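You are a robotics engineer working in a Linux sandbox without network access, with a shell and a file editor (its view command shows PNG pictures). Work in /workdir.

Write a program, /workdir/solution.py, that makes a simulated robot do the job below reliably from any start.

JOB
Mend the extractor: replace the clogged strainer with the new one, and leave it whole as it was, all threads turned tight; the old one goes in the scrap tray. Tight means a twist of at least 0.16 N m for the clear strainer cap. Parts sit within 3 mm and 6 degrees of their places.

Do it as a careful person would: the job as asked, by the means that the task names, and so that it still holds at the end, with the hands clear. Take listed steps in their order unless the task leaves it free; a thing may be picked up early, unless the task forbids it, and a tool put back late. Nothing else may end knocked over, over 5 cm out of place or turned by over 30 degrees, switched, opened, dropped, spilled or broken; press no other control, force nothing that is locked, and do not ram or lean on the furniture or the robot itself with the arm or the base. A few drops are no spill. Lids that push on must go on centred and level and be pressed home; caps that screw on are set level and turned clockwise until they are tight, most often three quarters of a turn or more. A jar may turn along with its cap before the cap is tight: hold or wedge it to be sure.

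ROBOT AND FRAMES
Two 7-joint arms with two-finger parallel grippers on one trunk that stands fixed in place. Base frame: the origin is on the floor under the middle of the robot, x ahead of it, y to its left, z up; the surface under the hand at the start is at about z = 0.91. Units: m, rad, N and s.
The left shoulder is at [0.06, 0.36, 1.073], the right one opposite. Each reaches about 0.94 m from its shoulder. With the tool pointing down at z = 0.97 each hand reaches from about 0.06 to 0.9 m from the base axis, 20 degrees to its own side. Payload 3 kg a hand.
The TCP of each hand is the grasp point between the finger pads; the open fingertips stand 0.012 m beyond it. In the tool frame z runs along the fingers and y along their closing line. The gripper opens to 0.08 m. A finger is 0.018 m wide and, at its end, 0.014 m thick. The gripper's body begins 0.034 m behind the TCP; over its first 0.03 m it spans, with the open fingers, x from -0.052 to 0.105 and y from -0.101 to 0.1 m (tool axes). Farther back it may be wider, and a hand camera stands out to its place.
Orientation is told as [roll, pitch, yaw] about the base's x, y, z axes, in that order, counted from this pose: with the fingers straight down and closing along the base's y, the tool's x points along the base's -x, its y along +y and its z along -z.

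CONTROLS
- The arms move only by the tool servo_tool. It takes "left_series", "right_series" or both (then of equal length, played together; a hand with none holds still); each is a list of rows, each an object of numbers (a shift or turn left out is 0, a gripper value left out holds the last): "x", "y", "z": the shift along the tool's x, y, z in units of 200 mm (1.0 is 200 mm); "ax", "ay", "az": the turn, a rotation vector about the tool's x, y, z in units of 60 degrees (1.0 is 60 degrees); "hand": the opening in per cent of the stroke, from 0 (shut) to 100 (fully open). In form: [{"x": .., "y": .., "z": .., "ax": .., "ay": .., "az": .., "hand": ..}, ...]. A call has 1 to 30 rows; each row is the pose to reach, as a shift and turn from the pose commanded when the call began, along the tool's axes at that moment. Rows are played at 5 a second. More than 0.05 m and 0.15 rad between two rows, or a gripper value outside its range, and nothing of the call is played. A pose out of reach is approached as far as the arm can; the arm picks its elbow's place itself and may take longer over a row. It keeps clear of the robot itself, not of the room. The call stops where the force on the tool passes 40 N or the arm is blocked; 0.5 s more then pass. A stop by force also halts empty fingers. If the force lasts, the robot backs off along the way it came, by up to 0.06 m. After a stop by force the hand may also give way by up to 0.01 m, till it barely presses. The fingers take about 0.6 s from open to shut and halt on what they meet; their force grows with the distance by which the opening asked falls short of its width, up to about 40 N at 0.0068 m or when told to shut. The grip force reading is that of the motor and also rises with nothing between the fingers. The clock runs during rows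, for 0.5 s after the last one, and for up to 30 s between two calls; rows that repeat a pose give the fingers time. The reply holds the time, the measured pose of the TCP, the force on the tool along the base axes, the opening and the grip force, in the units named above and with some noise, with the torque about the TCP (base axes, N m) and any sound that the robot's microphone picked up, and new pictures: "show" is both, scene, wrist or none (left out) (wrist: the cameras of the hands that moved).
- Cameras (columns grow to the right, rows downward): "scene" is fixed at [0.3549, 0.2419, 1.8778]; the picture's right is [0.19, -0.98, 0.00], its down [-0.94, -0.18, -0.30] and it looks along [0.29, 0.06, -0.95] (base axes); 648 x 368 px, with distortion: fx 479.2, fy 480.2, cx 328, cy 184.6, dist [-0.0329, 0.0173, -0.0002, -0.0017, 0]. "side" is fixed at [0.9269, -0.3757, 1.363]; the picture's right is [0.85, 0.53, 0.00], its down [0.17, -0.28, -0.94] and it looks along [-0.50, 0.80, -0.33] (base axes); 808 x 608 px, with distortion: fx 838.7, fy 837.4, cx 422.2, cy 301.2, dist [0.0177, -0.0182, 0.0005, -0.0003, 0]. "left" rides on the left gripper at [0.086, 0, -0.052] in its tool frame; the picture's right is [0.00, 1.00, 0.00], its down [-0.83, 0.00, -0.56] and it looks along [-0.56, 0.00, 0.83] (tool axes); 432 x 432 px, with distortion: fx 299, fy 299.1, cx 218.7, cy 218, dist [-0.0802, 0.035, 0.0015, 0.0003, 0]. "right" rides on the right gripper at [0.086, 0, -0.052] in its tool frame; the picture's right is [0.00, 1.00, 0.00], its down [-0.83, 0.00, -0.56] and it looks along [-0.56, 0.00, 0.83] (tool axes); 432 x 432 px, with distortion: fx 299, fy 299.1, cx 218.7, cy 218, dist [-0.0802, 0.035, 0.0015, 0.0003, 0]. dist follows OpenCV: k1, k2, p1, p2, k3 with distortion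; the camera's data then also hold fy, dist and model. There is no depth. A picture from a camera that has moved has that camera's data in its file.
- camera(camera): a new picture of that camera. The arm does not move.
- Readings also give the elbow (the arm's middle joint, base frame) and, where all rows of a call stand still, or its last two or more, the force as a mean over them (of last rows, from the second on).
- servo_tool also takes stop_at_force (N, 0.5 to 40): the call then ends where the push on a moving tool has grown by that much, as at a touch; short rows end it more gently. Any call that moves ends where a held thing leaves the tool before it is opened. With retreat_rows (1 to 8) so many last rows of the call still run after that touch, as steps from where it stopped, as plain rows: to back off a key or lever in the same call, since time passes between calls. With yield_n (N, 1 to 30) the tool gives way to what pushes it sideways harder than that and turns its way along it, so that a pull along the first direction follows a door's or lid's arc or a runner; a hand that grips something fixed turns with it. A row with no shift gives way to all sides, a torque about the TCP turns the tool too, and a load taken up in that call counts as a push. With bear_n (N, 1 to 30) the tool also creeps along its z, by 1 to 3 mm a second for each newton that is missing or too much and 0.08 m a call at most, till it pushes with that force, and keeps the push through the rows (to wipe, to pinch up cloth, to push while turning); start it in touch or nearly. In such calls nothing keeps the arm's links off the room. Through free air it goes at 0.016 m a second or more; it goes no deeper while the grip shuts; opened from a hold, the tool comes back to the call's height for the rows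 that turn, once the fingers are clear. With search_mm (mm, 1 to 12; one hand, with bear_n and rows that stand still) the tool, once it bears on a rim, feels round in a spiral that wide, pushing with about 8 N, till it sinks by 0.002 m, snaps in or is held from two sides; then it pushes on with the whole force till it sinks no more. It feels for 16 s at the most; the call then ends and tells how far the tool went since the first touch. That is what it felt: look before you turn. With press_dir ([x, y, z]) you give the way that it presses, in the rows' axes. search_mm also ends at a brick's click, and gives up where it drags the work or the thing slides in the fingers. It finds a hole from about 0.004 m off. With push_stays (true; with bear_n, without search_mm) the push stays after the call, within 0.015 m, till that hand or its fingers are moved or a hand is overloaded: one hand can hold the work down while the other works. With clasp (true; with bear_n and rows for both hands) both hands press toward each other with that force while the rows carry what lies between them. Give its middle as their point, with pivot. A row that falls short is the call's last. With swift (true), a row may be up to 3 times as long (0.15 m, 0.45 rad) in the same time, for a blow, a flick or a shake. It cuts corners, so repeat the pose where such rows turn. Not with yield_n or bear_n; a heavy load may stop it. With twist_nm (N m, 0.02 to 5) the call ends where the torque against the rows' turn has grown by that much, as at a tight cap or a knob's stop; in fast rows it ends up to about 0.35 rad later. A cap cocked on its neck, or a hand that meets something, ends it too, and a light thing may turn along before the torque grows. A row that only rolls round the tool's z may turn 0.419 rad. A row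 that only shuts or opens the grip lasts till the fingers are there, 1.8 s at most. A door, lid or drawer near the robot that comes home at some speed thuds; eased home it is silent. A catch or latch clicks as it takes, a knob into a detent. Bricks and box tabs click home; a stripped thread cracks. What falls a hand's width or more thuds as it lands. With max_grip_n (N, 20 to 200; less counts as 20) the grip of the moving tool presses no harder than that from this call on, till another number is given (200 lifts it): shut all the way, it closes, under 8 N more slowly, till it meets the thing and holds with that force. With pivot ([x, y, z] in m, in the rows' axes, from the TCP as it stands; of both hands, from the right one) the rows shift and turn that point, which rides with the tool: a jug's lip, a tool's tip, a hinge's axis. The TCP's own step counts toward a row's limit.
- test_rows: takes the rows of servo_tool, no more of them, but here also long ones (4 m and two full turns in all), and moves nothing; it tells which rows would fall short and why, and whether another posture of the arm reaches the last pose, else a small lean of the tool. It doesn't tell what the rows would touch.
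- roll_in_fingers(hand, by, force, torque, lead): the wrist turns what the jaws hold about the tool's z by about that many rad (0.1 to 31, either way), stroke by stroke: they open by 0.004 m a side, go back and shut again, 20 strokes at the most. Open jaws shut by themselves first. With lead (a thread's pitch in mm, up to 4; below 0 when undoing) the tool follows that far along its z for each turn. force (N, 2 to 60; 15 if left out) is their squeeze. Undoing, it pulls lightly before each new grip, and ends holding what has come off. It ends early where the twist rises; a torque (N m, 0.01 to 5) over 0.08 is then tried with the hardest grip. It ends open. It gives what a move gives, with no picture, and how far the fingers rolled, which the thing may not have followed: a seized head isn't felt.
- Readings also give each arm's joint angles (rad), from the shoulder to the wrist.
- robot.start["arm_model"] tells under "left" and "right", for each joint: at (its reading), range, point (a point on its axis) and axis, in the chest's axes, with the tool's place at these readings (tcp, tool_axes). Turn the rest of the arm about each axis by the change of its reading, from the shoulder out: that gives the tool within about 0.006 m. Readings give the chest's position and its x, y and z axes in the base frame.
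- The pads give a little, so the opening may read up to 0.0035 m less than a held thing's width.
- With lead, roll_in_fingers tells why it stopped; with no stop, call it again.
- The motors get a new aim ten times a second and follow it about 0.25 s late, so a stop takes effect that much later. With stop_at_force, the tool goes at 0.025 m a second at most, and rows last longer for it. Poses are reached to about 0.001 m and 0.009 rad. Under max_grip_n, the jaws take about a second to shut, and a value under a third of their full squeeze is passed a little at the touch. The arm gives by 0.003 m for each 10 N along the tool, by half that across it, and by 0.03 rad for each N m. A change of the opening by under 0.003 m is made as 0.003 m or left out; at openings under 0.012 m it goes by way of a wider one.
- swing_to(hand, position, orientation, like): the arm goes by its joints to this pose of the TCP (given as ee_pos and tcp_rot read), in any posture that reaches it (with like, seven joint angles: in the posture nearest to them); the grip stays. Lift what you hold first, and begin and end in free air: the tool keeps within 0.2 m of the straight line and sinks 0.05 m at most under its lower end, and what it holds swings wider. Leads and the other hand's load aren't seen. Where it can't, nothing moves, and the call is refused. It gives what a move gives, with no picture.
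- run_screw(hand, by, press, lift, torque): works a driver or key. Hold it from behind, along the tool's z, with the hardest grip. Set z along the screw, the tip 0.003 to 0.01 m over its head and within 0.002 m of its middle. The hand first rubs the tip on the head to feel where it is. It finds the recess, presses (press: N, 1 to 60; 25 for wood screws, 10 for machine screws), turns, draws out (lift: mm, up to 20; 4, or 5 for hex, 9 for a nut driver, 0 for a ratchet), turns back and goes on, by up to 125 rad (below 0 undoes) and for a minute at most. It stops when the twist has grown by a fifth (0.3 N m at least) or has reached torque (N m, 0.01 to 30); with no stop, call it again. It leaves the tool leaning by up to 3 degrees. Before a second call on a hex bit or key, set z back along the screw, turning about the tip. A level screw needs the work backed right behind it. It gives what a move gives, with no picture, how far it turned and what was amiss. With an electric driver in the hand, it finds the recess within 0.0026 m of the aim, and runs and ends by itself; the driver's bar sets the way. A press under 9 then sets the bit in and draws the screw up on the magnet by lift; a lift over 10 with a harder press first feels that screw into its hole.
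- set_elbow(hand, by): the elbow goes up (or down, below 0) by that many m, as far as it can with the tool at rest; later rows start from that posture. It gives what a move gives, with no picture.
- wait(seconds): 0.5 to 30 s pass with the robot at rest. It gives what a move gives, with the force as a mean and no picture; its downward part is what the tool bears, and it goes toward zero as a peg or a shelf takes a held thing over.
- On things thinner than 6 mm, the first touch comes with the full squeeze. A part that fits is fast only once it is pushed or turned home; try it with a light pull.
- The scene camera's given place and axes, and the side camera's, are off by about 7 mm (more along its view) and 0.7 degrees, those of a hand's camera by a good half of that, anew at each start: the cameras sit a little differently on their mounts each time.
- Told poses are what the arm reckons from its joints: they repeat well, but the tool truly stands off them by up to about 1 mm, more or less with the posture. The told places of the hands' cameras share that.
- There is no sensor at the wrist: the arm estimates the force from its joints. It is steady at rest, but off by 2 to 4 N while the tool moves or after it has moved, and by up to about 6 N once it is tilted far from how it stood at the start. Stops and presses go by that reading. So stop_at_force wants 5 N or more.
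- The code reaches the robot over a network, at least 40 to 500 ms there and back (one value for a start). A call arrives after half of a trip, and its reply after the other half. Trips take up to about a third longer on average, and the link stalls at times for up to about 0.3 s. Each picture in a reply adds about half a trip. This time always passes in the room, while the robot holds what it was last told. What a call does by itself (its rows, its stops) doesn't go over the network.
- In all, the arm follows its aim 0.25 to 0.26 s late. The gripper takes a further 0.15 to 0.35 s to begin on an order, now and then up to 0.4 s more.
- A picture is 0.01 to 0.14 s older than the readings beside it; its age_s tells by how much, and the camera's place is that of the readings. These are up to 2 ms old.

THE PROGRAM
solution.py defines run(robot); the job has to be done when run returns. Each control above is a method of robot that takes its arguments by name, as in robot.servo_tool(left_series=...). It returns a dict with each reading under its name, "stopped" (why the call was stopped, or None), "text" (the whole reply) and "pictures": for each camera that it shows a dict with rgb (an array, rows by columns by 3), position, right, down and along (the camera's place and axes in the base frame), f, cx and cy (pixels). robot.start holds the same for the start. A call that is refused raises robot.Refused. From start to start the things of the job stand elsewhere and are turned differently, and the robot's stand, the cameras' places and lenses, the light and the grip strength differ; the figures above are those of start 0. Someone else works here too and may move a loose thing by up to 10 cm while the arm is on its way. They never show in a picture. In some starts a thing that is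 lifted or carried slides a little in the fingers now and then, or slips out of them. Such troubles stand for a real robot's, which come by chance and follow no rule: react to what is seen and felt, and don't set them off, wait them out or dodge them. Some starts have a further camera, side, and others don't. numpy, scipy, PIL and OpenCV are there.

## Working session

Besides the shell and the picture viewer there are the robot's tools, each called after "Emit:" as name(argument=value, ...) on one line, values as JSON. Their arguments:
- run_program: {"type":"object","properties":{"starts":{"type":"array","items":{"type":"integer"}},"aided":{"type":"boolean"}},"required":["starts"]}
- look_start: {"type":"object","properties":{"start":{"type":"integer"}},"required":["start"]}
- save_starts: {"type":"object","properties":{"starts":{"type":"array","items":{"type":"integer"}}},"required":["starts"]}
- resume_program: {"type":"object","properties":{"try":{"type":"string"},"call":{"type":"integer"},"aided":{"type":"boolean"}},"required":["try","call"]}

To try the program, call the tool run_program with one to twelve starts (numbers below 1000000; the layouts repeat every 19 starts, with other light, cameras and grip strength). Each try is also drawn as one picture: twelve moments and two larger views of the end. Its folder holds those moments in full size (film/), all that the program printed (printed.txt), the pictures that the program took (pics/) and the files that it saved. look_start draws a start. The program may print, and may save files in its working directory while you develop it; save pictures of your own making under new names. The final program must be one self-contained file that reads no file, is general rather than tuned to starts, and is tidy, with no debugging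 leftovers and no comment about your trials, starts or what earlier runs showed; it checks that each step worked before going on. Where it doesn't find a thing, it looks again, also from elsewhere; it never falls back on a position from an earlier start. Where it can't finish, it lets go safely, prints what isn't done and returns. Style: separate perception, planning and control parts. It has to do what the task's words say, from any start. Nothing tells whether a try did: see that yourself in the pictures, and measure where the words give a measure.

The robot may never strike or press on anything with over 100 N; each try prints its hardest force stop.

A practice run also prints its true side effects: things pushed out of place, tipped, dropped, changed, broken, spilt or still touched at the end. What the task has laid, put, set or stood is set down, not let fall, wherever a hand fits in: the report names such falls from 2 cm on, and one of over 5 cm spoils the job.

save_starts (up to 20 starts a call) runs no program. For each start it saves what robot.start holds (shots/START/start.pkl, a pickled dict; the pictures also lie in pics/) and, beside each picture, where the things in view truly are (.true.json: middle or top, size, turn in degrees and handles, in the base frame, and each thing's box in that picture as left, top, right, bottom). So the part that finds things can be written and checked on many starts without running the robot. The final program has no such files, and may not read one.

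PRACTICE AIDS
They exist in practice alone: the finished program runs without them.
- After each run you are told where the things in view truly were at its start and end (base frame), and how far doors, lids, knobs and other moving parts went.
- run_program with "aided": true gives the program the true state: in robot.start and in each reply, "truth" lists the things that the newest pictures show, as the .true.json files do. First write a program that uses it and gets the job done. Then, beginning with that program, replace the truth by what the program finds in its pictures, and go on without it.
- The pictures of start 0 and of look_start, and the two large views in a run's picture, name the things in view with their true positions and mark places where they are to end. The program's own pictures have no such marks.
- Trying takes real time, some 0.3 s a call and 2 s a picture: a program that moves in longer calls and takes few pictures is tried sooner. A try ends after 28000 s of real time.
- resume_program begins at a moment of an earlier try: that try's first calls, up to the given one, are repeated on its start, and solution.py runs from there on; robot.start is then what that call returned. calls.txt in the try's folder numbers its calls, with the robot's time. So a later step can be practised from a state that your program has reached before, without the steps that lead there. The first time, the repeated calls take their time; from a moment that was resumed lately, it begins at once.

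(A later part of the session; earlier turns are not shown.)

```bash
cd /workdir; cat src/p0_head.py src/p6_plan.py
```

```text
"""Replaces the extractor's clogged strainer with the new one and screws the clear cap back on."""
from contextlib import suppress
from dataclasses import dataclass, field, replace
from itertools import chain, combinations, cycle, islice, product

import cv2
import numpy as np
from scipy import ndimage
from scipy.optimize import least_squares
from scipy.spatial.transform import Rotation

# ---------------------------------------------------------------------------------------------------------
# Sizes (m) and geometry
# ---------------------------------------------------------------------------------------------------------

COUNTER_HEIGHT = 0.91
DECK = 0.075                 # over the counter: the extractor's top, on which the strainer stands
CAP_SEAT = 0.085             # the rim of the tight cap
NECK_TOP = 0.101
TANK_TOP = 0.108
TRAY_FLOOR = 0.004
TRAY_RIM = 0.025
TRAY_HALF = np.array([0.055, 0.045])
BODY_MIDDLE, BODY_HALF = 0.043, np.array([0.085, 0.060])      # from the neck's axis toward the tank
TANK_MIDDLE, TANK_HALF = 0.083, np.array([0.037, 0.051])
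WALL_DISTANCE = 0.168        # from the neck's axis: the extractor's far end and a little more
THREAD_LEAD = 0.004 / (2 * np.pi)
UP = np.array([0.0, 0.0, 1.0])


def unit(vectors):
    return vectors / np.maximum(np.linalg.norm(vectors, axis=-1, keepdims=True), 1e-12)


def lattice(*ranges):
    return np.stack(np.meshgrid(*ranges, indexing="ij"), -1).reshape(-1, len(ranges))


def span(half, step):
    count = int(round(half / step))
    return np.arange(-count, count + 1) * step


def at_height(xy, height):
    return np.concatenate([xy, np.broadcast_to(np.asarray(height)[..., None], xy.shape[:-1] + (1,))], -1)


def heading(angle):
    return np.stack([np.cos(angle), np.sin(angle), np.zeros_like(angle)], -1)


def angle_between(a, b):
    return float(np.arccos(np.clip(a @ b, -1, 1)))


def wrapped(angle):
    return (angle + np.pi) % (2 * np.pi) - np.pi


@dataclass
class Footprint:
    """Where a flat-bottomed thing stands on the counter, and how it is turned."""
    xy: np.ndarray
    yaw: float

    def to_base(self, local):
        c, s = np.cos(self.yaw), np.sin(self.yaw)
        return self.xy + np.asarray(local) @ np.array([[c, s], [-s, c]])

    def to_local(self, xy):
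        c, s = np.cos(self.yaw), np.sin(self.yaw)
        return (xy - self.xy) @ np.array([[c, -s], [s, c]])


@dataclass
class Placement:
    """A round part's middle and the direction from its foot to its top."""
    centre: np.ndarray
    axis: np.ndarray

    @property
    def tilt(self):
        return angle_between(self.axis, UP)

    @property
    def azimuth(self):
        return np.arctan2(self.axis[1], self.axis[0])


@dataclass
class Pose:
    """The tool's place and orientation. At zero angles the fingers point down."""
    position: np.ndarray
    yaw: float = 0.0
    pitch: float = 0.0
    roll: float = 0.0

    @property
    def axes(self):
        return Rotation.from_euler("xyz", [self.roll, self.pitch, self.yaw]).as_matrix() * [-1, 1, -1]

    def shifted(self, shift):
        return replace(self, position=self.position + shift)

    def at_level(self, height):
        return self.shifted((height - self.position[2]) * UP)

    def to_base(self, points):
        return self.position + points @ self.axes.T

    def turn_from(self, other):
        return abs(self.yaw - other.yaw) + abs(self.pitch - other.pitch)

    def toward(self, goal, share):
        return Pose(*(mine + share * (other - mine) for mine, other in zip(vars(self).values(), vars(goal).values())))


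@dataclass
class Hold:
    """A part's middle between the fingers, and how far its top leans toward the camera, in the tool's frame."""
    x: float
    z: float
    lean: float

    def placement(self, pose):
        return Placement(pose.to_base([self.x, 0, self.z]), pose.axes @ [np.sin(self.lean), 0, -np.cos(self.lean)])

    def pose_for(self, centre, yaw, tilt=0.0):
        """The tool's pose that puts the part's middle there, with its top tilted toward the yaw's heading."""
        pose = Pose(np.zeros(3), yaw, wrapped(self.lean + tilt))
        return pose.shifted(centre - self.placement(pose).centre)

    @staticmethod
    def of(placement, pose):
        centre, axis = (placement.centre - pose.position) @ pose.axes, placement.axis @ pose.axes
        return Hold(centre[0], centre[2], np.arctan2(axis[0], -axis[2]))


@dataclass
class Scene:
    """What is known of the workplace."""
    counter: float = COUNTER_HEIGHT
    wall: float = np.inf             # the y that nothing may pass, left of the extractor
    extractor: Footprint = None      # origin on the neck's axis, x toward the tank
    tray: Footprint = None
    parts: dict = field(default_factory=dict)           # placements of the parts whose place is known
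    lost: dict = field(default_factory=dict)            # where the parts that are being sought were last seen
    taken: list = field(default_factory=list)           # the axes of parts as they were picked up
    bare: tuple = None               # bare points of the counter, and the bare radius round each

    def on_neck(self, part, foot):
        """A part upright on the neck's axis, with its foot that high over the counter."""
        return Placement(at_height(self.extractor.xy, self.counter + foot + part.height / 2), UP)

    def level(self, xy):
        """The height on which a thing would rest there."""
        local = self.extractor.to_local(xy)
        height = DECK * (np.abs(local - [BODY_MIDDLE, 0]) < BODY_HALF).all(-1)
        height = np.where((np.abs(local - [TANK_MIDDLE, 0]) < TANK_HALF).all(-1), TANK_TOP, height)
        return self.counter + np.where(self.in_tray(xy), TRAY_FLOOR, height)

    def in_tray(self, xy):
        return (np.abs(self.tray.to_local(xy)) < TRAY_HALF).all(-1)

    def may_hold_part(self, xy):
        """Whether a part may have come to rest there: by the things of the job, or where the counter was bare."""
        if not self.bare or min(np.linalg.norm(xy - thing.xy) for thing in (self.extractor, self.tray)) < 0.18:
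            return True
        points, room = self.bare
        return (room - np.linalg.norm(points - xy, axis=1)).max() > 0.02

    def off_neck(self, placement):
        return np.linalg.norm(placement.centre[:2] - self.extractor.xy)

    def lose_track(self, part):
        self.lost[part] = self.parts.pop(part).centre

    def note(self, part, placement):
        self.lost.pop(part, None)
        self.parts[part] = placement

    def move_extractor(self, footprint):
        """Takes a new place for the extractor, and for the parts in or on its neck."""
        for part, placement in self.parts.items():
            if self.off_neck(placement) < 0.01:
                self.parts[part] = replace(placement, centre=at_height(footprint.xy, placement.centre[2]))
        self.extractor = footprint
# ---------------------------------------------------------------------------------------------------------
# Planning
# ---------------------------------------------------------------------------------------------------------

SHOULDER = np.array([0.06, 0.36, 1.073])
WRIST_LENGTH = 0.21          # from the TCP back to the wrist
STRETCHES = (0.175, 0.695)   # the least and the most from shoulder to wrist
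CRAMPED_STRETCH = 0.225      # with the wrist nearer than this, the elbow is at its stop and has to swing aside
EASY_STRETCH = 0.40
WRIST_STOP = 1.55            # the yaw from the arm's bearing that keeps the last joint off its end
CAMERA_PLACE = np.array([0.086, 0.0, -0.052])
CAMERA_LOOK = np.array([-0.56, 0.0, 0.83])
YAWS = np.arange(-3.4, 2.01, 0.1)
EASY_YAW = 0.2
PITCHES = span(1.2, 0.1)
MAX_PITCH = 1.25
FULL_OPENING = 0.08
FINGER_WIDTH = 0.018
OPENING_PLAY = (0.024, 0.01)       # by how much the fingers are wider than what they go round
APPROACH = 0.034             # the last stretch of a descent, which is made by touch
TRAVEL_HEIGHT = 0.06         # of the fingers over the counter
CARRY_HEIGHT = 0.02          # of a load over the counter
CLEAR_HEIGHT = 0.22          # of the tool over the counter, where it is clear of everything
SLIDE = 0.012                # how far a load may have slid out of the fingers unseen
ROOMY, TIGHT = 0.022, 0.002  # clearances
CALIBRATION_POSES = (        # from the counter under the neck
    Pose(np.array([0.0, 0.0, 0.22]), -1.3), Pose(np.array([-0.01, -0.01, 0.19]), -0.6),
    Pose(np.array([-0.03, -0.05, 0.25]), 0.0, -0.15, 0.3), Pose(np.array([0.02, 0.0, 0.21]), 0.0, 0.35),
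    Pose(np.array([0.0, -0.01, 0.24]), 0.9), Pose(np.array([0.0, 0.0, 0.22]), 1.84),
    Pose(np.array([0.0, 0.0, 0.175]), 1.3))
OVERVIEWS = ((-0.06, -0.13, 0.0, 0.2), (0.02, -0.22, 0.0, 0.1), (-0.09, 0.03, 1.2, 0.2), (0.17, 0.0, 0.8, -0.1),
             (-0.03, -0.42, -0.6, 0.1), (0.2, -0.25, 0.0, -0.1))          # aim from the neck, yaw, pitch
SCOUTING_POSES = (Pose(np.array([0.40, 0.33, 1.25]), 0.2, 0.1), Pose(np.array([0.28, 0.33, 1.27]), 0.3, 0.35),
                  Pose(np.array([0.50, 0.25, 1.22]), 0.6), Pose(np.array([0.40, 0.10, 1.25])))
RIGHT_HAND_ASIDE = Pose(np.array([0.38, -0.25, 1.25]))


def opening_for(part):
    return part.width + OPENING_PLAY[0]


def hand_points(opening):
    """Points on the gripper's body, camera and fingers, in the tool's frame."""
    palm = lattice(span(0.033, 0.0165), span(0.102, 0.0146), [-0.034, -0.1])
    camera = lattice(np.linspace(-0.054, 0.107, 12), span(0.025, 0.025), [-0.036, -0.08])
    finger = np.vstack([lattice(FINGER_WIDTH * span(0.5, 0.5), [0, 0.007, 0.014], [0.012, -0.008]),
                        lattice([-0.011, 0.011], [0.008, 0.028], [-0.025])]) + [0, opening / 2, 0]
    return np.vstack([palm, camera, finger, finger * [1, -1, 1]])


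def load_points(part, hold):
    """Points round both ends of a held part, in the tool's frame, with room for it to slide."""
    axis, across = np.array([[np.sin(hold.lean), 0, -np.cos(hold.lean)], [np.cos(hold.lean), 0, np.sin(hold.lean)]])
    angles, ends = lattice(np.arange(8) * np.pi / 4, [-0.5, 0.5]).T[..., None]
    rim = np.cos(angles) * across + np.sin(angles) * [0, 1, 0]
    points = [hold.x, 0, hold.z] + ends * part.height * axis + part.radius * rim
    return np.vstack([points, points + [0, 0, SLIDE]])


def wrist_place(pose):
    """The wrist's joint stands behind the tool and off its axis, toward the shoulder."""
    along = pose.axes[:, 2]
    behind = pose.position - WRIST_LENGTH * along
    inward = unit((SHOULDER - behind) * [1, 1, 0])
    return behind + 0.088 * unit(inward - (inward @ along) * (along - UP) / (1 - along[2]))


def stretch(pose):
    return np.linalg.norm(wrist_place(pose) - SHOULDER)


def wrist_sweep(pose):
    """The y up to which the forearm's end may swing: with the tool pointing outward, the wrist can turn over."""
    along = pose.axes[:, 2]
    behind = pose.position - WRIST_LENGTH * along
    outward = along @ unit((behind - SHOULDER) * [1, 1, 0])
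    return behind[1] + 0.18 * np.hypot(along[0], along[2]) if outward > 0.3 else -np.inf


def within_reach(pose):
    x, y, _ = pose.position - SHOULDER
    return STRETCHES[0] < stretch(pose) < STRETCHES[1] and pose.yaw - np.arctan2(y, x) < WRIST_STOP


def is_cramped(scene, pose):
    """Whether the elbow has to swing aside on the way down from a pose."""
    return (pose.position[2] < scene.counter + CLEAR_HEIGHT
            and stretch(pose.at_level(scene.counter + 0.03)) < CRAMPED_STRETCH)


def drift_to_wall(start, goal):
    """About how far the upper arm turns its elbow toward the wall while the tool turns clockwise."""
    return 0.11 * max(start.yaw - goal.yaw, 0) / stretch(goal)


def obstacles(scene, without):
    """Boxes as footprint, half sizes and top."""
    def box(frame, middle, half, height):
        return Footprint(frame.to_base(middle), frame.yaw), np.array(half), scene.counter + height

    if scene.extractor:
        yield box(scene.extractor, [BODY_MIDDLE, 0], BODY_HALF, DECK)
        yield box(scene.extractor, [TANK_MIDDLE, 0], TANK_HALF, TANK_TOP)
        yield box(scene.extractor, [0, 0], [0.022, 0.022], NECK_TOP)
    if scene.tray:
        yield box(scene.tray, [0, 0], TRAY_HALF, TRAY_FLOOR)
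        for side in (1, -1):
            yield box(scene.tray, [side * (TRAY_HALF[0] - 0.003), 0], [0.003, TRAY_HALF[1]], TRAY_RIM)
            yield box(scene.tray, [0, side * (TRAY_HALF[1] - 0.003)], [TRAY_HALF[0], 0.003], TRAY_RIM)
    for part, placement in scene.parts.items():
        if part not in without:
            half = [part.rest_height(placement.tilt + np.pi / 2), part.radius]
            yield (Footprint(placement.centre[:2], placement.azimuth), np.array(half),
                   placement.centre[2] + part.rest_height(placement.tilt))


def gaps(scene, points, without=(), vertical=2.0):
    """How far points keep from everything, with a lost part standing on any of it. Heights are known best,
    so they count `vertical` times."""
    points = points - max([part.height for part in scene.lost], default=0.0) * UP
    nearest = np.minimum(vertical * (points[..., 2] - scene.counter), scene.wall - points[..., 1])
    for footprint, half, top in obstacles(scene, without):
        beyond = np.concatenate([np.abs(footprint.to_local(points[..., :2])) - half,
                                 vertical * (points[..., 2:] - top)], -1)
        nearest = np.minimum(nearest, np.linalg.norm(np.maximum(beyond, 0), axis=-1) + np.minimum(beyond.max(-1), 0))
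    return nearest


def clearances(scene, poses, points, without=()):
    """For each pose, how far the tool's points and the wrist keep from everything."""
    tool = gaps(scene, np.array([pose.to_base(points) for pose in poses]), without).min(1)
    wrist = gaps(scene, np.array([wrist_place(pose) for pose in poses]), without, 1.0) - 0.065
    return np.min([tool, wrist, [scene.wall - wrist_sweep(pose) for pose in poses]], axis=0)


def ranked(scene, poses, costs, points, without=()):
    """The clear poses within reach that differ from one another, the cheapest and roomiest first."""
    usable = [i for i, pose in enumerate(poses) if within_reach(pose) and within_reach(pose.shifted(0.08 * UP))]
    if not usable:
        return []
    room = clearances(scene, [poses[i] for i in usable], points, without)
    chosen = []
    for k in np.argsort(np.array(costs)[usable] + 2 * np.maximum(0.008 - room, 0) - np.minimum(room, ROOMY)):
        pose = poses[usable[k]]
        if room[k] > TIGHT and all(pose.turn_from(other) > 0.29 for other in chosen):
            chosen.append(pose)
    return chosen


def between(start, goal, step, turn):
    """Even steps from one pose to another, without the first."""
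    angle = np.linalg.norm([goal.yaw - start.yaw, goal.pitch - start.pitch, goal.roll - start.roll])
    count = int(max(1, np.ceil(np.linalg.norm(goal.position - start.position) / step), np.ceil(angle / turn)))
    return [start.toward(goal, (i + 1) / count) for i in range(count)]


def through(corners, step=0.03, turn=0.11):
    return [pose for start, goal in zip(corners, corners[1:]) for pose in between(start, goal, step, turn)]


def orbit(pose, xy, angle, turn):
    """Poses that follow the cap's thread about a vertical axis; a positive angle undoes it."""
    count = int(np.ceil(abs(angle) / turn))
    return [replace(pose, yaw=pose.yaw + done, position=at_height(Footprint(xy, done).to_base(pose.position[:2] - xy),
                                                                  pose.position[2] + THREAD_LEAD * done))
            for done in angle * np.arange(1, count + 1) / count]


def level_for(scene, pose, points, height):
    """The tool's level at which the lowest of its points is that high over the counter."""
    return scene.counter + height - (points @ pose.axes[2]).min()


def route(scene, start, goal, points):
    """Corners of a way up, across and down, as low as is roomy and, if need be, bent away from the wall."""
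    def raised(pose, rise):
        return pose.at_level(max(pose.position[2], level_for(scene, pose, points, TRAVEL_HEIGHT + rise)))

    best, best_room = None, -np.inf
    for rise, dodge in sorted(lattice(np.arange(0, 0.22, 0.01), [0, 0.05, 0.11]).tolist(), key=sum):
        across = [raised(start, rise), raised(goal, rise)]
        if dodge:
            across[1:1] = [pose.shifted([0, -dodge, 0]) for pose in across]
        room = clearances(scene, across[:1] + through(across, 0.012, 0.15), points).min()
        if room > best_room + 0.001:
            best, best_room = across, room
        if room >= ROOMY:
            break
    return [start] + best + [goal]


def sagged(scene, corners, points):
    """A route brought down until a load just clears what it passes, so that it never has far to fall."""
    def lowest(pose):
        levels = np.r_[level_for(scene, pose, points, CARRY_HEIGHT):pose.position[2]:0.01, pose.position[2]]
        cramped = clearances(scene, [pose.at_level(level) for level in levels], points) < ROOMY
        return levels[np.flatnonzero(np.r_[True, cramped[:-1] | cramped[-1]]).max()]

    across = corners[1:2] + through(corners[1:-1], 0.012, 0.11)
    needed = np.r_[corners[0].position[2], ndimage.maximum_filter1d([lowest(pose) for pose in across], 3),
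                   corners[-1].position[2]]
    levels = np.minimum(np.maximum.accumulate(needed), np.maximum.accumulate(needed[::-1])[::-1])
    return [pose.at_level(level) for pose, level in zip(across + corners[-1:], levels[1:])]


def rockings(scene, pose, part):
    """Clear ways that press a clinging part on its support and rock the finger on it, the gentlest first."""
    pressed = pose.shifted(-0.008 * UP)
    rocked = [replace(pressed, pitch=pose.pitch + angle) for angle in (0.2, -0.2, 0.3, -0.3, 0.4, -0.4)]
    room = clearances(scene, rocked, hand_points(opening_for(part)), without=[part])
    return [through([pose, pressed, end, pose], 0.002, 0.04) for end, gap in zip(rocked, room) if gap > TIGHT]


def viewpoint(target, distance, yaw, pitch):
    """The pose from which the hand's camera looks at a target."""
    pose = Pose(np.zeros(3), yaw, pitch)
    return pose.shifted(target - pose.to_base(CAMERA_PLACE + distance * CAMERA_LOOK))


def overview_poses(scene):
    """Clear poses within reach that together show the counter round the extractor."""
    poses = []
    for x, y, yaw, pitch in OVERVIEWS:
        target = at_height(scene.extractor.xy + [x, y], scene.counter)
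        options = [viewpoint(target, distance, yaw, pitch) for distance in (0.42, 0.37, 0.32)]
        poses += [pose for pose, room in zip(options, clearances(scene, options, hand_points(FULL_OPENING)))
                  if room > ROOMY and within_reach(pose)][:1]
    return poses


def viewpoints_round(scene, target):
    """Three clear poses that look at a target from different sides."""
    poses = [viewpoint(target, distance, yaw, pitch)
             for distance, yaw, pitch in lattice([0.2, 0.26, 0.34], np.arange(-2.1, 1.51, 0.3), [0.2, 0, -0.25, -0.5])]
    room = clearances(scene, poses, hand_points(FULL_OPENING))
    poses = [pose for pose, gap in zip(poses, room) if gap > ROOMY and within_reach(pose)]
    chosen = []

    def merit(pose):
        eye = pose.to_base(CAMERA_PLACE) - target
        apart = min([angle_between(unit(eye), unit(other.to_base(CAMERA_PLACE) - target)) for other in chosen] + [0.8])
        effort = 0.3 * abs(pose.pitch) + 0.02 * abs(pose.yaw - EASY_YAW) + 2 * max(EASY_STRETCH - stretch(pose), 0)
        return apart - 2 * np.linalg.norm(eye) - effort

    while poses and len(chosen) < 3:
        chosen.append(max(poses, key=merit))
    return sorted(chosen, key=lambda pose: pose.yaw)


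def stances(part):
    """Tilts in which a part can be set down, each with its cost. A slightly tilted one rocks back upright, and one
    that leans on its top's rim sinks onto its side."""
    rocking = 0.4 * np.arctan2(part.radius, part.height / 2)
    price = 0.0 if part is OLD else 0.3
    leaning = (rocking, 0.03), (np.pi / 2, price), (2.1, price + 0.15)
    return [(0.0, 0.0), (np.pi, 3 * price)] + [(side * tilt, cost) for tilt, cost in leaning for side in (1, -1)]


def settled(scene, part, placement):
    """How a part comes to rest that is let go like this."""
    if abs(placement.axis[2]) > 0.7:
        axis = np.sign(placement.axis[2]) * UP
        xy = (placement.centre - placement.axis * axis[2] * part.height / 2)[:2]
    else:
        axis, xy = heading(placement.azimuth), placement.centre[:2]
    return Placement(at_height(xy, scene.level(xy) + part.rest_height(np.arccos(axis[2]))), axis)


def set_down_cost(part, hold):
    """The cost of the best stance that this hold allows on a bare counter."""
    costs = [1.0]
    for tilt, cost in stances(part):
        pose = hold.pose_for(part.rest_height(tilt) * UP, 0.0, tilt)
        if abs(pose.pitch) < MAX_PITCH and pose.to_base(hand_points(opening_for(part)))[:, 2].min() > 0.004:
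            costs.append(cost + 0.02 * abs(pose.pitch))
    return min(costs)


def yaws_along(azimuth):
    return [yaw for yaw in azimuth + np.pi * np.arange(-3, 3) if YAWS[0] <= yaw <= YAWS[-1]]


def grasps(scene, part):
    """Sets of poses, each with its opening, that take a part by its wall near its upper end, and allow it to be
    stood up as far as may be."""
    placement = scene.parts[part]
    end = 1 if placement.tilt < 2.2 else -1
    point = placement.centre + end * (part.height / 2 - part.grip_depth) * placement.axis
    if np.sin(placement.tilt) < 0.12:
        families = [YAWS]
    else:
        families = [[yaw] for yaw in yaws_along(placement.azimuth)]
        point = point + 0.004 * np.sin(placement.tilt) * UP
    poses, costs = [], []
    for yaws in families:
        for pitch in PITCHES:
            cost = set_down_cost(part, Hold.of(placement, Pose(point, yaws[0], pitch))) + 0.03 * abs(pitch)
            poses += [Pose(point, yaw, pitch) for yaw in yaws]
            costs += [cost + 0.002 * abs(yaw - EASY_YAW) for yaw in yaws]
    for opening in part.width + np.array(OPENING_PLAY):
        yield ranked(scene, poses, costs, hand_points(opening), without=[part]), opening


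def makeshift_grasps(scene, part):
    """Sets of poses, each with its opening, that take a lying part anywhere along its wall or by its ends."""
    placement = scene.parts[part]
    by_wall = part.width, 0.0, placement.centre + 0.004 * UP + span(0.016, 0.008)[:, None] * placement.axis
    by_ends = part.height, np.pi / 2, [placement.centre + (part.radius - 0.008) * UP]
    for skew, (width, turn, points) in product((0.0, 0.3, -0.3, 0.55, -0.55), (by_wall, by_ends)):
        opening = (width + FINGER_WIDTH * np.sin(abs(skew))) / np.cos(skew) + OPENING_PLAY[1]
        yaws = yaws_along(placement.azimuth + turn + skew)
        poses = [Pose(point, yaw, pitch) for point, yaw, pitch in product(points, yaws, PITCHES)]
        costs = [0.03 * abs(pose.pitch) + 0.5 * np.linalg.norm(pose.position - placement.centre) for pose in poses]
        if opening < FULL_OPENING:
            yield ranked(scene, poses, costs, hand_points(opening), without=[part]), opening


def onward_cost(scene, part, placement):
    """The cost of standing a part up that has been laid down like this. Ways of lying that were tried cost more."""
    ways, _ = next(grasps(replace(scene, parts={**scene.parts, part: placement}), part))
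    tried = sum(placement.axis @ axis > 0.85 for axis in scene.taken)
    return min((set_down_cost(part, Hold.of(placement, way)) for way in ways), default=2.0) + 0.1 * tried


def clear_poses(scene, part, grasp):
    """Poses that leave a lying part, taken in this makeshift pose, where it can be taken properly."""
    now, poses, costs = scene.parts[part], [], []
    for (rank, xy), turn in product(enumerate(free_spots(scene, part)), span(1.6, 0.8)):
        then = Placement(at_height(xy, scene.counter + part.radius), heading(now.azimuth + turn))
        if YAWS[0] <= grasp.yaw + turn <= YAWS[-1]:
            poses.append(replace(grasp.shifted(then.centre - now.centre), yaw=grasp.yaw + turn))
            costs.append(onward_cost(scene, part, then) + 0.003 * (rank + abs(turn)))
    return ranked(scene, poses, costs, hand_points(FULL_OPENING), without=[part])


def set_down_poses(scene, part, hold, spots):
    """Poses that leave a held part at rest on one of the spots; lying, it is turned so that it can be stood up."""
    poses, costs = [], []
    for (rank, xy), (tilt, cost) in product(enumerate(spots), stances(part)):
        centre = at_height(xy, scene.level(xy) + part.rest_height(tilt))
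        stopgap = part is not OLD and abs(np.cos(tilt)) < 0.7
        for yaw in YAWS[::4] if stopgap else YAWS:
            pose = hold.pose_for(centre, yaw, tilt)
            if abs(pose.pitch) < MAX_PITCH:
                onward = onward_cost(scene, part, settled(scene, part, hold.placement(pose))) if stopgap else 0.0
                poses.append(pose)
                costs.append(cost + onward + 0.003 * rank + 0.03 * abs(pose.pitch) + 0.002 * abs(yaw - EASY_YAW))
    return ranked(scene, poses, costs, hand_points(opening_for(part)))


def free_spots(scene, part):
    """Bare places near the extractor where a part can be put aside, the best first."""
    xy, bare = scene.bare
    room = np.minimum(bare, gaps(scene, at_height(xy, scene.counter + 0.02), vertical=10.0))
    for other in scene.parts.values():
        room = np.minimum(room, np.linalg.norm(xy - other.centre[:2], axis=1) - 0.03)
    room = np.where(scene.in_tray(xy), 0, room)
    costs = (np.linalg.norm(xy - scene.extractor.xy, axis=1) - 6 * np.minimum(room, 0.07)
             + 3 * np.maximum(np.linalg.norm(xy - SHOULDER[:2], axis=1) - 0.68, 0))
    left, spots = [i for i in np.argsort(costs) if room[i] > part.radius + 0.012], []
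    while len(left) and len(spots) < 8:
        spots.append(xy[left[0]])
        left = np.array(left)[np.linalg.norm(xy[left] - spots[-1], axis=1) > 0.05]
    return spots
```

```bash
cd /workdir; cat src/p7_arm.py src/p8_hand.py
```

```text
# ---------------------------------------------------------------------------------------------------------
# Control
# ---------------------------------------------------------------------------------------------------------

ROWS_PER_CALL = 26


class Setback(Exception):
    """Something went wrong that is worth another try."""
    weight = 1


class Missing(Setback):
    """A whole search has not found a thing."""
    weight = 4


class Bump(Setback):
    """The arm has met something where the way was thought to be free."""
    weight = 2


class OutOfGrasp(Setback):
    """The fingers can't get round a part."""
    weight = 3


class Arm:
    """One arm, moved by poses in the base frame."""

    def __init__(self, robot, side):
        self.robot, self.side = robot, side
        self.readings = robot.start
        self.mount_error = None

    def reading(self, name):
        return np.array(self.readings[f"{self.side}_{name}"], float)

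    @property
    def pose(self):
        roll, pitch, yaw = self.reading("tcp_rot")
        return Pose(self.reading("ee_pos"), yaw - 2 * np.pi if yaw > 2.5 else yaw, pitch, roll)

    @property
    def opening(self):
        return float(self.reading("gripper_width"))

    @property
    def twist(self):
        """The torque against a clockwise turn about the vertical."""
        return float(self.reading("ft_torque")[2])

    @property
    def winding(self):
        """How far the upper arm is turned about its own length. Above zero, the elbow leans away from the wall."""
        return float(self.reading("joint angles")[2])

    def series(self, poses, opening=None):
        """Rows for these poses. A turn is counted on beyond half a circle, so that it keeps its way."""
        here, rows, turn = self.pose, [], np.zeros(3)
        for pose in poses:
            shift = (pose.position - here.position) @ here.axes
            short = Rotation.from_matrix(here.axes.T @ pose.axes).as_rotvec()
            turn = min(short, short - 2 * np.pi * unit(short), key=lambda way: np.linalg.norm(way - turn))
            rows.append(dict(zip(("x", "y", "z", "ax", "ay", "az"), np.r_[shift / 0.2, turn / (np.pi / 3)].tolist())))
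            if opening is not None:
                rows[-1]["hand"] = 100 * min(opening / FULL_OPENING, 1.0)
        return {f"{self.side}_series": rows}

    def play(self, poses, opening=None, **options):
        """Plays poses as rows. Gives why the arm stopped early, or None."""
        count = int(np.ceil(len(poses) / ROWS_PER_CALL))
        for rows in np.array_split(np.arange(len(poses)), count):
            if rows[0] and np.linalg.norm(poses[rows[0] - 1].position - self.pose.position) > 0.015:
                return "the way is out of reach"
            try:
                self.readings = self.robot.servo_tool(**self.series([poses[i] for i in rows], opening), **options)
            except self.robot.Refused as refusal:
                return str(refusal)
            if self.readings["stopped"]:
                return self.readings["stopped"]
        return None

    def move(self, corners, opening=None, **options):
        """Goes through poses in free air."""
        stopped = self.play(through([self.pose, *corners]) + [corners[-1]], opening, **options)
        if stopped:
            raise (Bump if "force" in stopped or "blocked" in stopped else Setback)(f"the arm stopped: {stopped}")

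    def settle(self, goal):
        """Takes up what a move to the goal has left over."""
        for _ in range(2):
            if not self.is_at(goal, 0.0003, 0.004):
                self.move([goal])
        if not self.is_at(goal, 0.003, 0.04):
            raise Setback("a pose is out of reach")

    def is_at(self, goal, distance, angle):
        here = self.pose
        return (np.linalg.norm(goal.position - here.position) < distance
                and Rotation.from_matrix(here.axes.T @ goal.axes).magnitude() < angle)

    def feel_toward(self, goal, force=6):
        """Goes slowly toward the goal. Tells whether something was met on the way."""
        return bool(self.play(between(self.pose, goal, 0.002, 0.02), stop_at_force=force))

    def reaches(self, corners):
        try:
            reply = self.robot.test_rows(**self.series(through([self.pose, *corners], 0.2, 0.6)))
        except self.robot.Refused:
            return False
        return "every row is in reach" in reply["text"]

    def wind_to(self, winding):
        """Turns the upper arm in small swings, which keep the tool in its place."""
        place = dict(position=self.reading("ee_pos").tolist(), orientation=self.reading("tcp_rot").tolist())
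        for _ in range(8):
            excess = self.winding - winding
            if abs(excess) < 0.25:
                return
            like = self.reading("joint angles") + np.clip(excess, -0.5, 0.5) * np.array([1, 0, -1, 0, 0, 0, 0])
            with suppress(self.robot.Refused):
                self.readings = self.robot.swing_to(hand=self.side, like=like.tolist(), **place)

    def set_fingers(self, opening, **options):
        self.play([self.pose] * 3, opening, **options)

    def wait(self, seconds):
        self.readings = self.robot.wait(seconds=seconds)

    def look(self):
        picture = self.robot.camera(camera=self.side)["pictures"][self.side]
        return hand_view(picture, self.mount_error, self.pose, self.opening)
SAFE_WINDINGS = (-0.4, 0.9)
INWARD_WINDING = 0.7         # from which a cramped arm swings its elbow inward
CARRY_GUARD = 12             # N, the push at which a carry stops
STROKE = (-1.2, 1.5)         # the yaws between which the cap is turned
THREAD_START = 0.008         # of the cap over its seat, where the thread begins
REGRIP_OPENING = CAP.width + 0.016
REGRIP_LEVEL = TANK_TOP + 0.016    # the lowest at which the open fingers pass over the tank
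CLINGING = 0.007             # a part that is so far off the open fingers' middle has followed one of them
STOP_TWIST = 0.35            # N m, the rise that ends a stroke
NIP_TWIST = 0.6              # the reading up to which the cap is then turned on
TIGHT_TWIST = 0.35           # what it has to hold, a good deal more than the 0.16 asked for


class Hand:
    """Moves the gripper through the scene, takes hold of parts, sets them down and turns the cap."""

    def __init__(self, arm, scene):
        self.arm, self.scene = arm, scene
        self.part = self.hold = None
        self.barred = []         # goals on the way to which the arm has met something

    @property
    def load(self):
        return self.hold.placement(self.arm.pose)

    @property
    def holds_straight(self):
        return abs(self.hold.lean) < 0.15 and abs(self.hold.x) < 0.008

    @property
    def on_thread(self):
        return (self.part is CAP and self.scene.off_neck(self.load) < 0.005 and self.load.tilt < 0.12
                and self.foot_height < NECK_TOP + 0.002)

    @property
    def foot_height(self):
        return self.load.centre[2] - self.part.height / 2 - self.scene.counter

    def points(self, opening=None):
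        points = hand_points(opening or self.arm.opening)
        return np.vstack([points, load_points(self.part, self.hold)]) if self.part else points

    def route_to(self, goal, opening=None):
        return route(self.scene, self.arm.pose, goal, self.points(opening))

    def mind_elbow(self, goal, opening):
        """Keeps the elbow from the wall: near upright as a rule, and turned inward where it has to swing aside."""
        winding, drift = self.arm.winding, drift_to_wall(self.arm.pose, goal)
        if is_cramped(self.scene, goal):
            if winding < INWARD_WINDING / 2 or goal.turn_from(self.arm.pose) > 0.3:
                self.rise_clear()
                self.follow_route(goal.at_level(self.scene.counter + CLEAR_HEIGHT), opening)
                self.arm.wind_to(INWARD_WINDING)
        elif not self.part and not SAFE_WINDINGS[0] + drift < winding < SAFE_WINDINGS[1]:
            self.rise_clear()
            self.arm.wind_to(min(np.mean(SAFE_WINDINGS) + drift / 2, SAFE_WINDINGS[1]))

    def travel(self, goal, opening=None):
        self.mind_elbow(goal, opening)
        self.follow_route(goal, opening)

    def follow_route(self, goal, opening):
        """A load is carried low, and stops at a light touch."""
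        try:
            if self.part:
                self.arm.move(sagged(self.scene, self.route_to(goal), self.points()), stop_at_force=CARRY_GUARD)
            else:
                self.arm.move(self.route_to(goal, opening), opening)
        except Bump:
            self.barred.append(goal)
            raise

    def rise_clear(self):
        self.arm.move([self.arm.pose.at_level(max(self.arm.pose.position[2], self.scene.counter + CLEAR_HEIGHT))])

    def is_barred(self, pose):
        return any(np.linalg.norm((pose.position - goal.position)[:2]) < 0.04 and pose.turn_from(goal) < 0.6
                   for goal in self.barred)

    def first_reached(self, poses):
        poses = [pose for pose in poses if not self.is_barred(pose)][:14]
        return next((pose for pose in poses if self.arm.reaches(self.route_to(pose.shifted(APPROACH * UP)) + [pose])),
                    None)

    def close_on(self, part, play=0.005):
        opening = self.arm.opening
        self.arm.set_fingers(0.0, max_grip_n=part.grip_force)
        self.arm.set_fingers(0.0)
        if not -0.005 < self.arm.opening - part.width < play:
            self.arm.set_fingers(opening)
            raise Setback(f"the fingers did not close on the {part.name}")

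    def grip(self, part, play=0.005):
        self.close_on(part, play)
        self.part, self.hold = part, Hold.of(self.scene.parts.pop(part), self.arm.pose)

    def release(self):
        """Lets go of a part that rests on something, and rises clear of it."""
        part, placement, level = self.part, self.load, self.arm.pose.position[2]
        self.arm.set_fingers(self.arm.opening + OPENING_PLAY[0])
        self.scene.parts[part] = placement
        self.part = self.hold = None
        if abs(placement.axis[2]) > 0.7 and self.scene.off_neck(placement) > 0.01:
            self.work_free(part)
        self.arm.move([self.arm.pose.at_level(level + 0.055)])

    def drag_on(self, part):
        """Looks how far a standing part is from the middle of the open fingers, along their closing line."""
        sighting, pose = fit_near([self.arm.look()], part, self.scene.parts[part], reach=0.016), self.arm.pose
        return (sighting.placement.centre - pose.position) @ pose.axes[:, 1] if sighting.likely else 0.0

    def work_free(self, part):
        """Frees a part that has followed an opening finger, and sees whether it stays when that finger draws back."""
        pose, drag = self.arm.pose, self.drag_on(part)
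        if abs(drag) < CLINGING:
            return
        placement, shift = self.scene.parts[part], drag * pose.axes[:, 1]
        self.scene.parts[part] = replace(placement, centre=placement.centre + shift)
        for way in islice(cycle(rockings(self.scene, pose, part)), 6):
            self.arm.move([pose])
            self.arm.play(way, stop_at_force=35)
            self.arm.move([pose, pose.shifted(shift)])
            if np.sign(drag) * self.drag_on(part) < CLINGING:
                return
        self.grip(part)
        raise Setback(f"the {part.name} clings to a finger")

    def check_grip(self):
        if self.part and self.arm.opening < self.part.radius:
            part = self.part
            self.scene.lost[part] = self.load.centre
            self.part = self.hold = None
            self.arm.set_fingers(opening_for(part))
            raise Setback(f"the {part.name} has slipped out of the fingers")

    def check_hold(self):
        """Looks whether the part is still in the fingers, and whether it has slid. Gives the view."""
        view, pose = self.arm.look(), self.arm.pose
        sighting = fit_held(view, self.part, pose, self.hold)
        if sighting.score < MIN_HELD_SCORE:
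            self.arm.wait(1.0)
        elif hold_differs(self.part, self.hold, Hold.of(sighting.placement, pose)):
            self.hold = Hold.of(sighting.placement, pose)
        self.check_grip()
        return view

    def lift(self):
        start = self.arm.pose
        if self.arm.feel_toward(start.shifted(0.012 * UP), force=14):
            self.arm.play([self.arm.pose.at_level(start.position[2])])
            raise Setback(f"the {self.part.name} did not come free")
        self.arm.move([start.shifted(APPROACH * UP)], stop_at_force=CARRY_GUARD)
        self.check_grip()

    def lower(self, goal):
        """Brings the load down to where the goal puts it. Gives how far over that place it came to rest."""
        centre, tilt = self.hold.placement(goal).centre, goal.pitch - self.hold.lean
        self.travel(goal.shifted(APPROACH * UP))
        self.check_hold()
        goal = self.hold.pose_for(centre, goal.yaw, tilt)
        self.arm.settle(goal.shifted(APPROACH * UP))
        for _ in range(2):
            self.arm.feel_toward(goal.shifted(-0.012 * UP))
            self.check_grip()
            if self.load.centre[2] - centre[2] < 0.004:
                break
        return self.load.centre[2] - centre[2]

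    def shift(self, part, goal):
        """Carries a part by a makeshift grasp until the tool is over the goal, and lays it down there."""
        self.grip(part, play=FULL_OPENING)
        try:
            self.lift()
            self.travel(goal.shifted(APPROACH * UP))
        finally:
            if self.part:
                self.let_go_below()
                self.scene.lose_track(part)

    def feel_for_opening(self):
        self.arm.play([self.arm.pose] * 5, bear_n=4, search_mm=4)
        self.check_grip()

    def turn_cap(self, angle, turn, **options):
        """Each call starts from where the cap holds the hand, so that the arm doesn't drag the extractor."""
        calls = int(np.ceil(abs(angle) / (turn * ROWS_PER_CALL)))
        for _ in range(calls):
            stopped = self.arm.play(orbit(self.arm.pose, self.load.centre[:2], angle / calls, turn), **options)
            if stopped:
                return stopped
        return None

    def regrip_cap(self, xy, yaw):
        """Opens a little, turns back round the cap and takes it anew, straight and centred."""
        centre = at_height(xy, self.load.centre[2])
        depth = min(CAP.grip_depth, self.foot_height + CAP.height - REGRIP_LEVEL)
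        self.arm.set_fingers(REGRIP_OPENING)
        self.hold = Hold(0.0, CAP.height / 2 - depth, 0.0)
        goal = self.hold.pose_for(centre, yaw)
        self.arm.move([self.arm.pose.at_level(goal.position[2]), goal])
        self.arm.settle(goal)
        self.close_on(CAP)

    def cap_is_free(self):
        """Pulls lightly: the hand follows a free cap, and is held back by one that is on its thread."""
        start = self.arm.pose
        self.arm.play([start.shifted(0.003 * UP)] * 2)
        if self.arm.pose.position[2] - start.position[2] > 0.0022:
            return True
        self.arm.play([self.arm.pose.shifted(-0.003 * UP)])
        return False

    def unscrew(self):
        xy = self.load.centre[:2]
        for _ in range(10):
            if self.cap_is_free():
                return
            self.regrip_cap(xy, STROKE[0])
            if self.turn_cap(STROKE[1] - STROKE[0], 0.11):
                raise Setback("the cap does not turn")
        raise Setback("the cap does not come off")

    def start_thread(self):
        self.turn_cap(STROKE[0] - self.arm.pose.yaw, 0.11, bear_n=5)
        if self.foot_height > CAP_SEAT + THREAD_START + 0.003:
            raise Setback("the cap has not found its thread")

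    def tighten(self):
        for _ in range(14):
            self.regrip_cap(self.scene.extractor.xy, STROKE[1])
            if self.turn_cap(STROKE[0] - STROKE[1], 0.04, twist_nm=STOP_TWIST) and self.nip_up() > TIGHT_TWIST:
                return
        raise Setback("the cap does not get tight")

    def nip_up(self):
        """Turns on in tiny steps and lets go. Gives the twist that the cap held: the reading drifts while the arm
        moves, so only its drop at letting go counts."""
        for _ in range(32):
            self.turn_cap(-0.01, 0.01)
            if self.arm.twist > NIP_TWIST:
                break
        loaded = self.arm.twist
        self.arm.set_fingers(REGRIP_OPENING)
        return loaded - self.arm.twist

    def recover(self):
        """After a setback: notes a loss, and lets go of a cap that may be on its thread."""
        self.arm.wait(1.5)
        with suppress(Setback):
            self.check_grip()
            if self.on_thread:
                self.release()

    def let_go_below(self):
        """Sets the load down on whatever lies under it."""
        self.arm.feel_toward(self.arm.pose.at_level(self.scene.counter))
        self.release()
```

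```bash
cd /workdir; ls runs/070_start667 runs/070_start667/pics | head -60; grep -n "" runs/070_start667/log.txt | sed -n 1,10p | cut -c1-200; wc -l runs/070_start667/log.txt runs/070_start667/calls.txt; cat runs/070_start667/printed.txt | tail -30
```

```text
runs/070_start667:
bare.pkl
calls.txt
film
film.png
log.txt
pics
printed.txt
solution.py

runs/070_start667/pics:
000_left.json
000_left.png
000_right.json
000_right.png
000_scene.json
000_scene.png
000_side.json
000_side.png
002_scene.json
002_scene.png
004_left.json
004_left.png
018_left.json
018_left.png
021_left.json
021_left.png
023_left.json
023_left.png
026_left.json
026_left.png
028_left.json
028_left.png
031_left.json
031_left.png
033_left.json
033_left.png
037_left.json
037_left.png
041_left.json
041_left.png
045_left.json
045_left.png
047_left.json
047_left.png
054_left.json
054_left.png
127_left.json
127_left.png
132_left.json
132_left.png
135_left.json
135_left.png
138_left.json
138_left.png
140_left.json
140_left.png
147_left.json
147_left.png
157_left.json
1:   0.0 find_extractor  -> Footprint(xy=array([0.6375, 0.3881]), yaw=np.float64(1.5730000000000002))  (0s)
2:   7.0 find_extractor  -> Footprint(xy=array([0.6334, 0.3945]), yaw=np.float64(1.5730000000000002))  (0s)
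3:   8.2   unwind [ 0.1   0.03 -0.15  1.77 -0.    1.5  -0.05] -> [ 0.1   0.03 -0.15  1.77 -0.    1.5  -0.05] P([0.5987 0.3881 1.1644] y-0.00 p0.15) None
4:   9.8   unwind [ 0.1   0.03 -0.15  1.77 -0.    1.5  -0.05] -> [ 0.1   0.03 -0.15  1.77 -0.    1.5  -0.05] P([0.5988 0.3881 1.1643] y-0.00 p0.15) None
5:  11.4   unwind [ 0.1   0.03 -0.15  1.77 -0.    1.5  -0.05] -> [ 0.1   0.03 -0.15  1.77 -0.    1.5  -0.05] P([0.5988 0.3881 1.1643] y-0.00 p0.15) None
6:  13.0   unwind [ 0.1   0.03 -0.15  1.77 -0.    1.5  -0.05] -> [ 0.1   0.03 -0.15  1.77 -0.    1.5  -0.05] P([0.5988 0.3881 1.1643] y-0.00 p0.15) None
7:  14.6   unwind [ 0.1   0.03 -0.15  1.77 -0.    1.5  -0.05] -> [ 0.1   0.03 -0.15  1.77 -0.    1.5  -0.05] P([0.5988 0.3881 1.1643] y-0.00 p0.15) None
8:  16.1   unwind [ 0.1   0.03 -0.15  1.77 -0.    1.5  -0.05] -> [ 0.1   0.03 -0.15  1.77 -0.    1.5  -0.05] P([0.5988 0.3881 1.1643] y-0.00 p0.15) None
9:  17.7   unwind [ 0.1   0.03 -0.15  1.77 -0.    1.5  -0.05] -> [ 0.1   0.03 -0.15  1.77 -0.    1.5  -0.05] P([0.5988 0.3881 1.1643] y-0.00 p0.15) None
10:  19.2   unwind [ 0.1   0.03 -0.15  1.77 -0.    1.5  -0.05] -> [ 0.1   0.03 -0.15  1.77 -0.    1.5  -0.05] P([0.5988 0.3881 1.1643] y-0.00 p0.15) None
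  263 runs/070_start667/log.txt
  485 runs/070_start667/calls.txt
  748 total
PLAN {1: 0.15} None
Setback: the arm stopped: stopped in row 2 (left hand): the held thing left the tool; the commanded pose is now the measured one.
Setback: forced drop.
Setback: the arm stopped: stopped in row 5 (left hand): the held thing left the tool; the commanded pose is now the measured one.
Setback: the new strainer is not where it was.
Setback: the new strainer is not where it was.
Setback: the new strainer is not where it was.
Setback: the new strainer is not where it was.
Setback: the new strainer is not where it was.
Setback: the new strainer is not where it was.
Setback: the new strainer is not where it was.
Setback: the new strainer is not where it was.
Setback: the new strainer is not where it was.
Setback: the new strainer is not where it was.
Setback: the new strainer is not where it was.
Not done: putting the new strainer in; screwing the cap on.
```

```bash
cd /workdir; sed -n 95,150p runs/070_start667/log.txt | cut -c1-230
```

```text
 390.1   stop stopped in row 5 (left hand): the held thing left the tool; the commanded pose is now the measured one [] P([0.5212 0.3915 1.0161] y0.20 p-0.00) [ 0.2 -0.7 -0.2]
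 394.1 recover  -> None | P([0.5212 0.3915 1.016 ] y0.20 p-0.00) w 0.0509 F [ 0.2 -0.7 -0.5] Tz 0.00  (2s)
 397.9 find_extractor  -> Footprint(xy=array([0.6305, 0.3914]), yaw=np.float64(1.627))  (0s)
 397.9 find_tray  -> Footprint(xy=array([0.6425, 0.2546]), yaw=np.float64(1.5730000000000002))  (0s)
 413.9 search_part new strainer -> [2: S(0.74 [0.5225 0.3425 0.923 ] tilt 90 az -86) S(0.70 [0.5226 0.3424 0.9232] tilt 92 az 93)]  (12s)
 413.9 first_reached  -> None | P([0.4854 0.2993 1.0668] y1.20 p-0.25) w 0.0800 F [0.1 0.  1.1] Tz 0.08  (0s)
 413.9 first_reached  -> None | P([0.4854 0.2993 1.0668] y1.20 p-0.25) w 0.0800 F [0.1 0.  1.1] Tz 0.08  (0s)
 413.9 first_reached  -> None | P([0.4854 0.2993 1.0668] y1.20 p-0.25) w 0.0800 F [0.1 0.  1.1] Tz 0.08  (0s)
 413.9 first_reached  -> None | P([0.4854 0.2993 1.0668] y1.20 p-0.25) w 0.0800 F [0.1 0.  1.1] Tz 0.08  (0s)
 413.9 first_reached  -> None | P([0.4854 0.2993 1.0668] y1.20 p-0.25) w 0.0800 F [0.1 0.  1.1] Tz 0.08  (0s)
 413.9 first_reached  -> None | P([0.4854 0.2993 1.0668] y1.20 p-0.25) w 0.0800 F [0.1 0.  1.1] Tz 0.08  (0s)
 413.9 first_reached  -> P([0.5236 0.3265 0.927 ] y1.33 p0.00) | P([0.4854 0.2993 1.0668] y1.20 p-0.25) w 0.0800 F [0.1 0.  1.1] Tz 0.08  (6s)
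 413.9 free_spots new strainer -> [8: [0.5062 0.4839] [0.6502 0.1199]]  (0s)
 430.1 fit_near new strainer -> S(0.64 [0.5227 0.3424 0.9231] tilt 90 az -86)  (0s)
 432.1 fit_near new strainer -> S(0.51 [0.5227 0.3423 0.9231] tilt 90 az -86)  (0s)
 440.4 fit_near new strainer -> S(0.18 [0.5228 0.3438 0.9226] tilt 90 az -86)  (0s)
 442.8 recover  -> None | P([0.5235 0.3264 0.926 ] y1.34 p0.01) w 0.0441 F [ 1.3 -0.1  1.7] Tz 0.02  (1s)
 448.0 find_extractor  -> Footprint(xy=array([0.6312, 0.3911]), yaw=np.float64(1.555))  (0s)
 448.0 find_tray  -> Footprint(xy=array([0.6425, 0.2544]), yaw=np.float64(1.5730000000000002))  (0s)
 463.1 search_part new strainer -> [2: S(0.71 [0.5225 0.3421 0.9231] tilt 90 az -86) S(0.67 [0.5226 0.342  0.9231] tilt 90 az 94)]  (12s)
 463.1 first_reached  -> None | P([0.4754 0.2202 1.0387] y1.20 p-0.50) w 0.0800 F [-0.7 -0.2  0.6] Tz 0.06  (0s)
 463.1 first_reached  -> None | P([0.4754 0.2202 1.0387] y1.20 p-0.50) w 0.0800 F [-0.7 -0.2  0.6] Tz 0.06  (0s)
 463.1 first_reached  -> None | P([0.4754 0.2202 1.0387] y1.20 p-0.50) w 0.0800 F [-0.7 -0.2  0.6] Tz 0.06  (0s)
 463.1 first_reached  -> None | P([0.4754 0.2202 1.0387] y1.20 p-0.50) w 0.0800 F [-0.7 -0.2  0.6] Tz 0.06  (0s)
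 463.1 first_reached  -> None | P([0.4754 0.2202 1.0387] y1.20 p-0.50) w 0.0800 F [-0.7 -0.2  0.6] Tz 0.06  (0s)
 463.1 first_reached  -> None | P([0.4754 0.2202 1.0387] y1.20 p-0.50) w 0.0800 F [-0.7 -0.2  0.6] Tz 0.06  (0s)
 463.1 first_reached  -> P([0.5236 0.3262 0.9271] y1.33 p0.00) | P([0.4754 0.2202 1.0387] y1.20 p-0.50) w 0.0800 F [-0.7 -0.2  0.6] Tz 0.06  (5s)
 463.1 free_spots new strainer -> [8: [0.5062 0.4839] [0.6502 0.1199]]  (0s)
 479.2 fit_near new strainer -> S(0.64 [0.5224 0.3421 0.9231] tilt 90 az -86)  (0s)
 481.2 fit_near new strainer -> S(0.51 [0.5226 0.3428 0.923 ] tilt 90 az -86)  (0s)
 489.6 fit_near new strainer -> S(0.19 [0.5227 0.3444 0.9225] tilt 90 az -87)  (0s)
 491.9 recover  -> None | P([0.5237 0.3268 0.9277] y1.33 p-0.01) w 0.0441 F [0.  0.8 0.1] Tz -0.01  (1s)
 497.1 find_extractor  -> Footprint(xy=array([0.6267, 0.3874]), yaw=np.float64(1.555))  (0s)
 497.1 find_tray  -> Footprint(xy=array([0.6426, 0.2542]), yaw=np.float64(1.555))  (0s)
 512.2 search_part new strainer -> [2: S(0.71 [0.5225 0.3422 0.9231] tilt 90 az -86) S(0.67 [0.5225 0.3422 0.923 ] tilt 90 az 94)]  (13s)
 512.2 first_reached  -> None | P([0.475  0.2215 1.0384] y1.20 p-0.50) w 0.0800 F [0.3 0.1 0. ] Tz 0.06  (0s)
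 512.2 first_reached  -> None | P([0.475  0.2215 1.0384] y1.20 p-0.50) w 0.0800 F [0.3 0.1 0. ] Tz 0.06  (0s)
 512.2 first_reached  -> None | P([0.475  0.2215 1.0384] y1.20 p-0.50) w 0.0800 F [0.3 0.1 0. ] Tz 0.06  (0s)
 512.2 first_reached  -> None | P([0.475  0.2215 1.0384] y1.20 p-0.50) w 0.0800 F [0.3 0.1 0. ] Tz 0.06  (0s)
 512.2 first_reached  -> None | P([0.475  0.2215 1.0384] y1.20 p-0.50) w 0.0800 F [0.3 0.1 0. ] Tz 0.06  (0s)
 512.2 first_reached  -> None | P([0.475  0.2215 1.0384] y1.20 p-0.50) w 0.0800 F [0.3 0.1 0. ] Tz 0.06  (0s)
 512.2 first_reached  -> P([0.5235 0.3263 0.927 ] y1.34 p0.00) | P([0.475  0.2215 1.0384] y1.20 p-0.50) w 0.0800 F [0.3 0.1 0. ] Tz 0.06  (5s)
 512.2 free_spots new strainer -> [8: [0.5062 0.4839] [0.6502 0.1199]]  (0s)
 529.4 fit_near new strainer -> S(0.64 [0.5229 0.3424 0.9231] tilt 90 az -86)  (0s)
 531.4 fit_near new strainer -> S(0.52 [0.5227 0.3429 0.9226] tilt 90 az -86)  (0s)
 539.6 fit_near new strainer -> S(0.20 [0.5228 0.3445 0.9225] tilt 90 az -86)  (0s)
 541.9 recover  -> None | P([0.5241 0.3277 0.9268] y1.33 p0.00) w 0.0441 F [ 0.4 -1.   1.6] Tz 0.10  (1s)
 547.1 find_extractor  -> Footprint(xy=array([0.6291, 0.3903]), yaw=np.float64(1.627))  (0s)
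 547.1 find_tray  -> Footprint(xy=array([0.6424, 0.2545]), yaw=np.float64(1.5730000000000002))  (0s)
 562.2 search_part new strainer -> [2: S(0.71 [0.5227 0.3422 0.9232] tilt 90 az -86) S(0.67 [0.5227 0.3421 0.9232] tilt 90 az 94)]  (12s)
 562.2 first_reached  -> None | P([0.4759 0.2205 1.0391] y1.20 p-0.50) w 0.0800 F [-0.5 -0.3  0.6] Tz 0.11  (0s)
 562.2 first_reached  -> None | P([0.4759 0.2205 1.0391] y1.20 p-0.50) w 0.0800 F [-0.5 -0.3  0.6] Tz 0.11  (0s)
 562.2 first_reached  -> None | P([0.4759 0.2205 1.0391] y1.20 p-0.50) w 0.0800 F [-0.5 -0.3  0.6] Tz 0.11  (0s)
 562.2 first_reached  -> None | P([0.4759 0.2205 1.0391] y1.20 p-0.50) w 0.0800 F [-0.5 -0.3  0.6] Tz 0.11  (0s)
 562.2 first_reached  -> None | P([0.4759 0.2205 1.0391] y1.20 p-0.50) w 0.0800 F [-0.5 -0.3  0.6] Tz 0.11  (0s)
 562.2 first_reached  -> None | P([0.4759 0.2205 1.0391] y1.20 p-0.50) w 0.0800 F [-0.5 -0.3  0.6] Tz 0.11  (0s)
```

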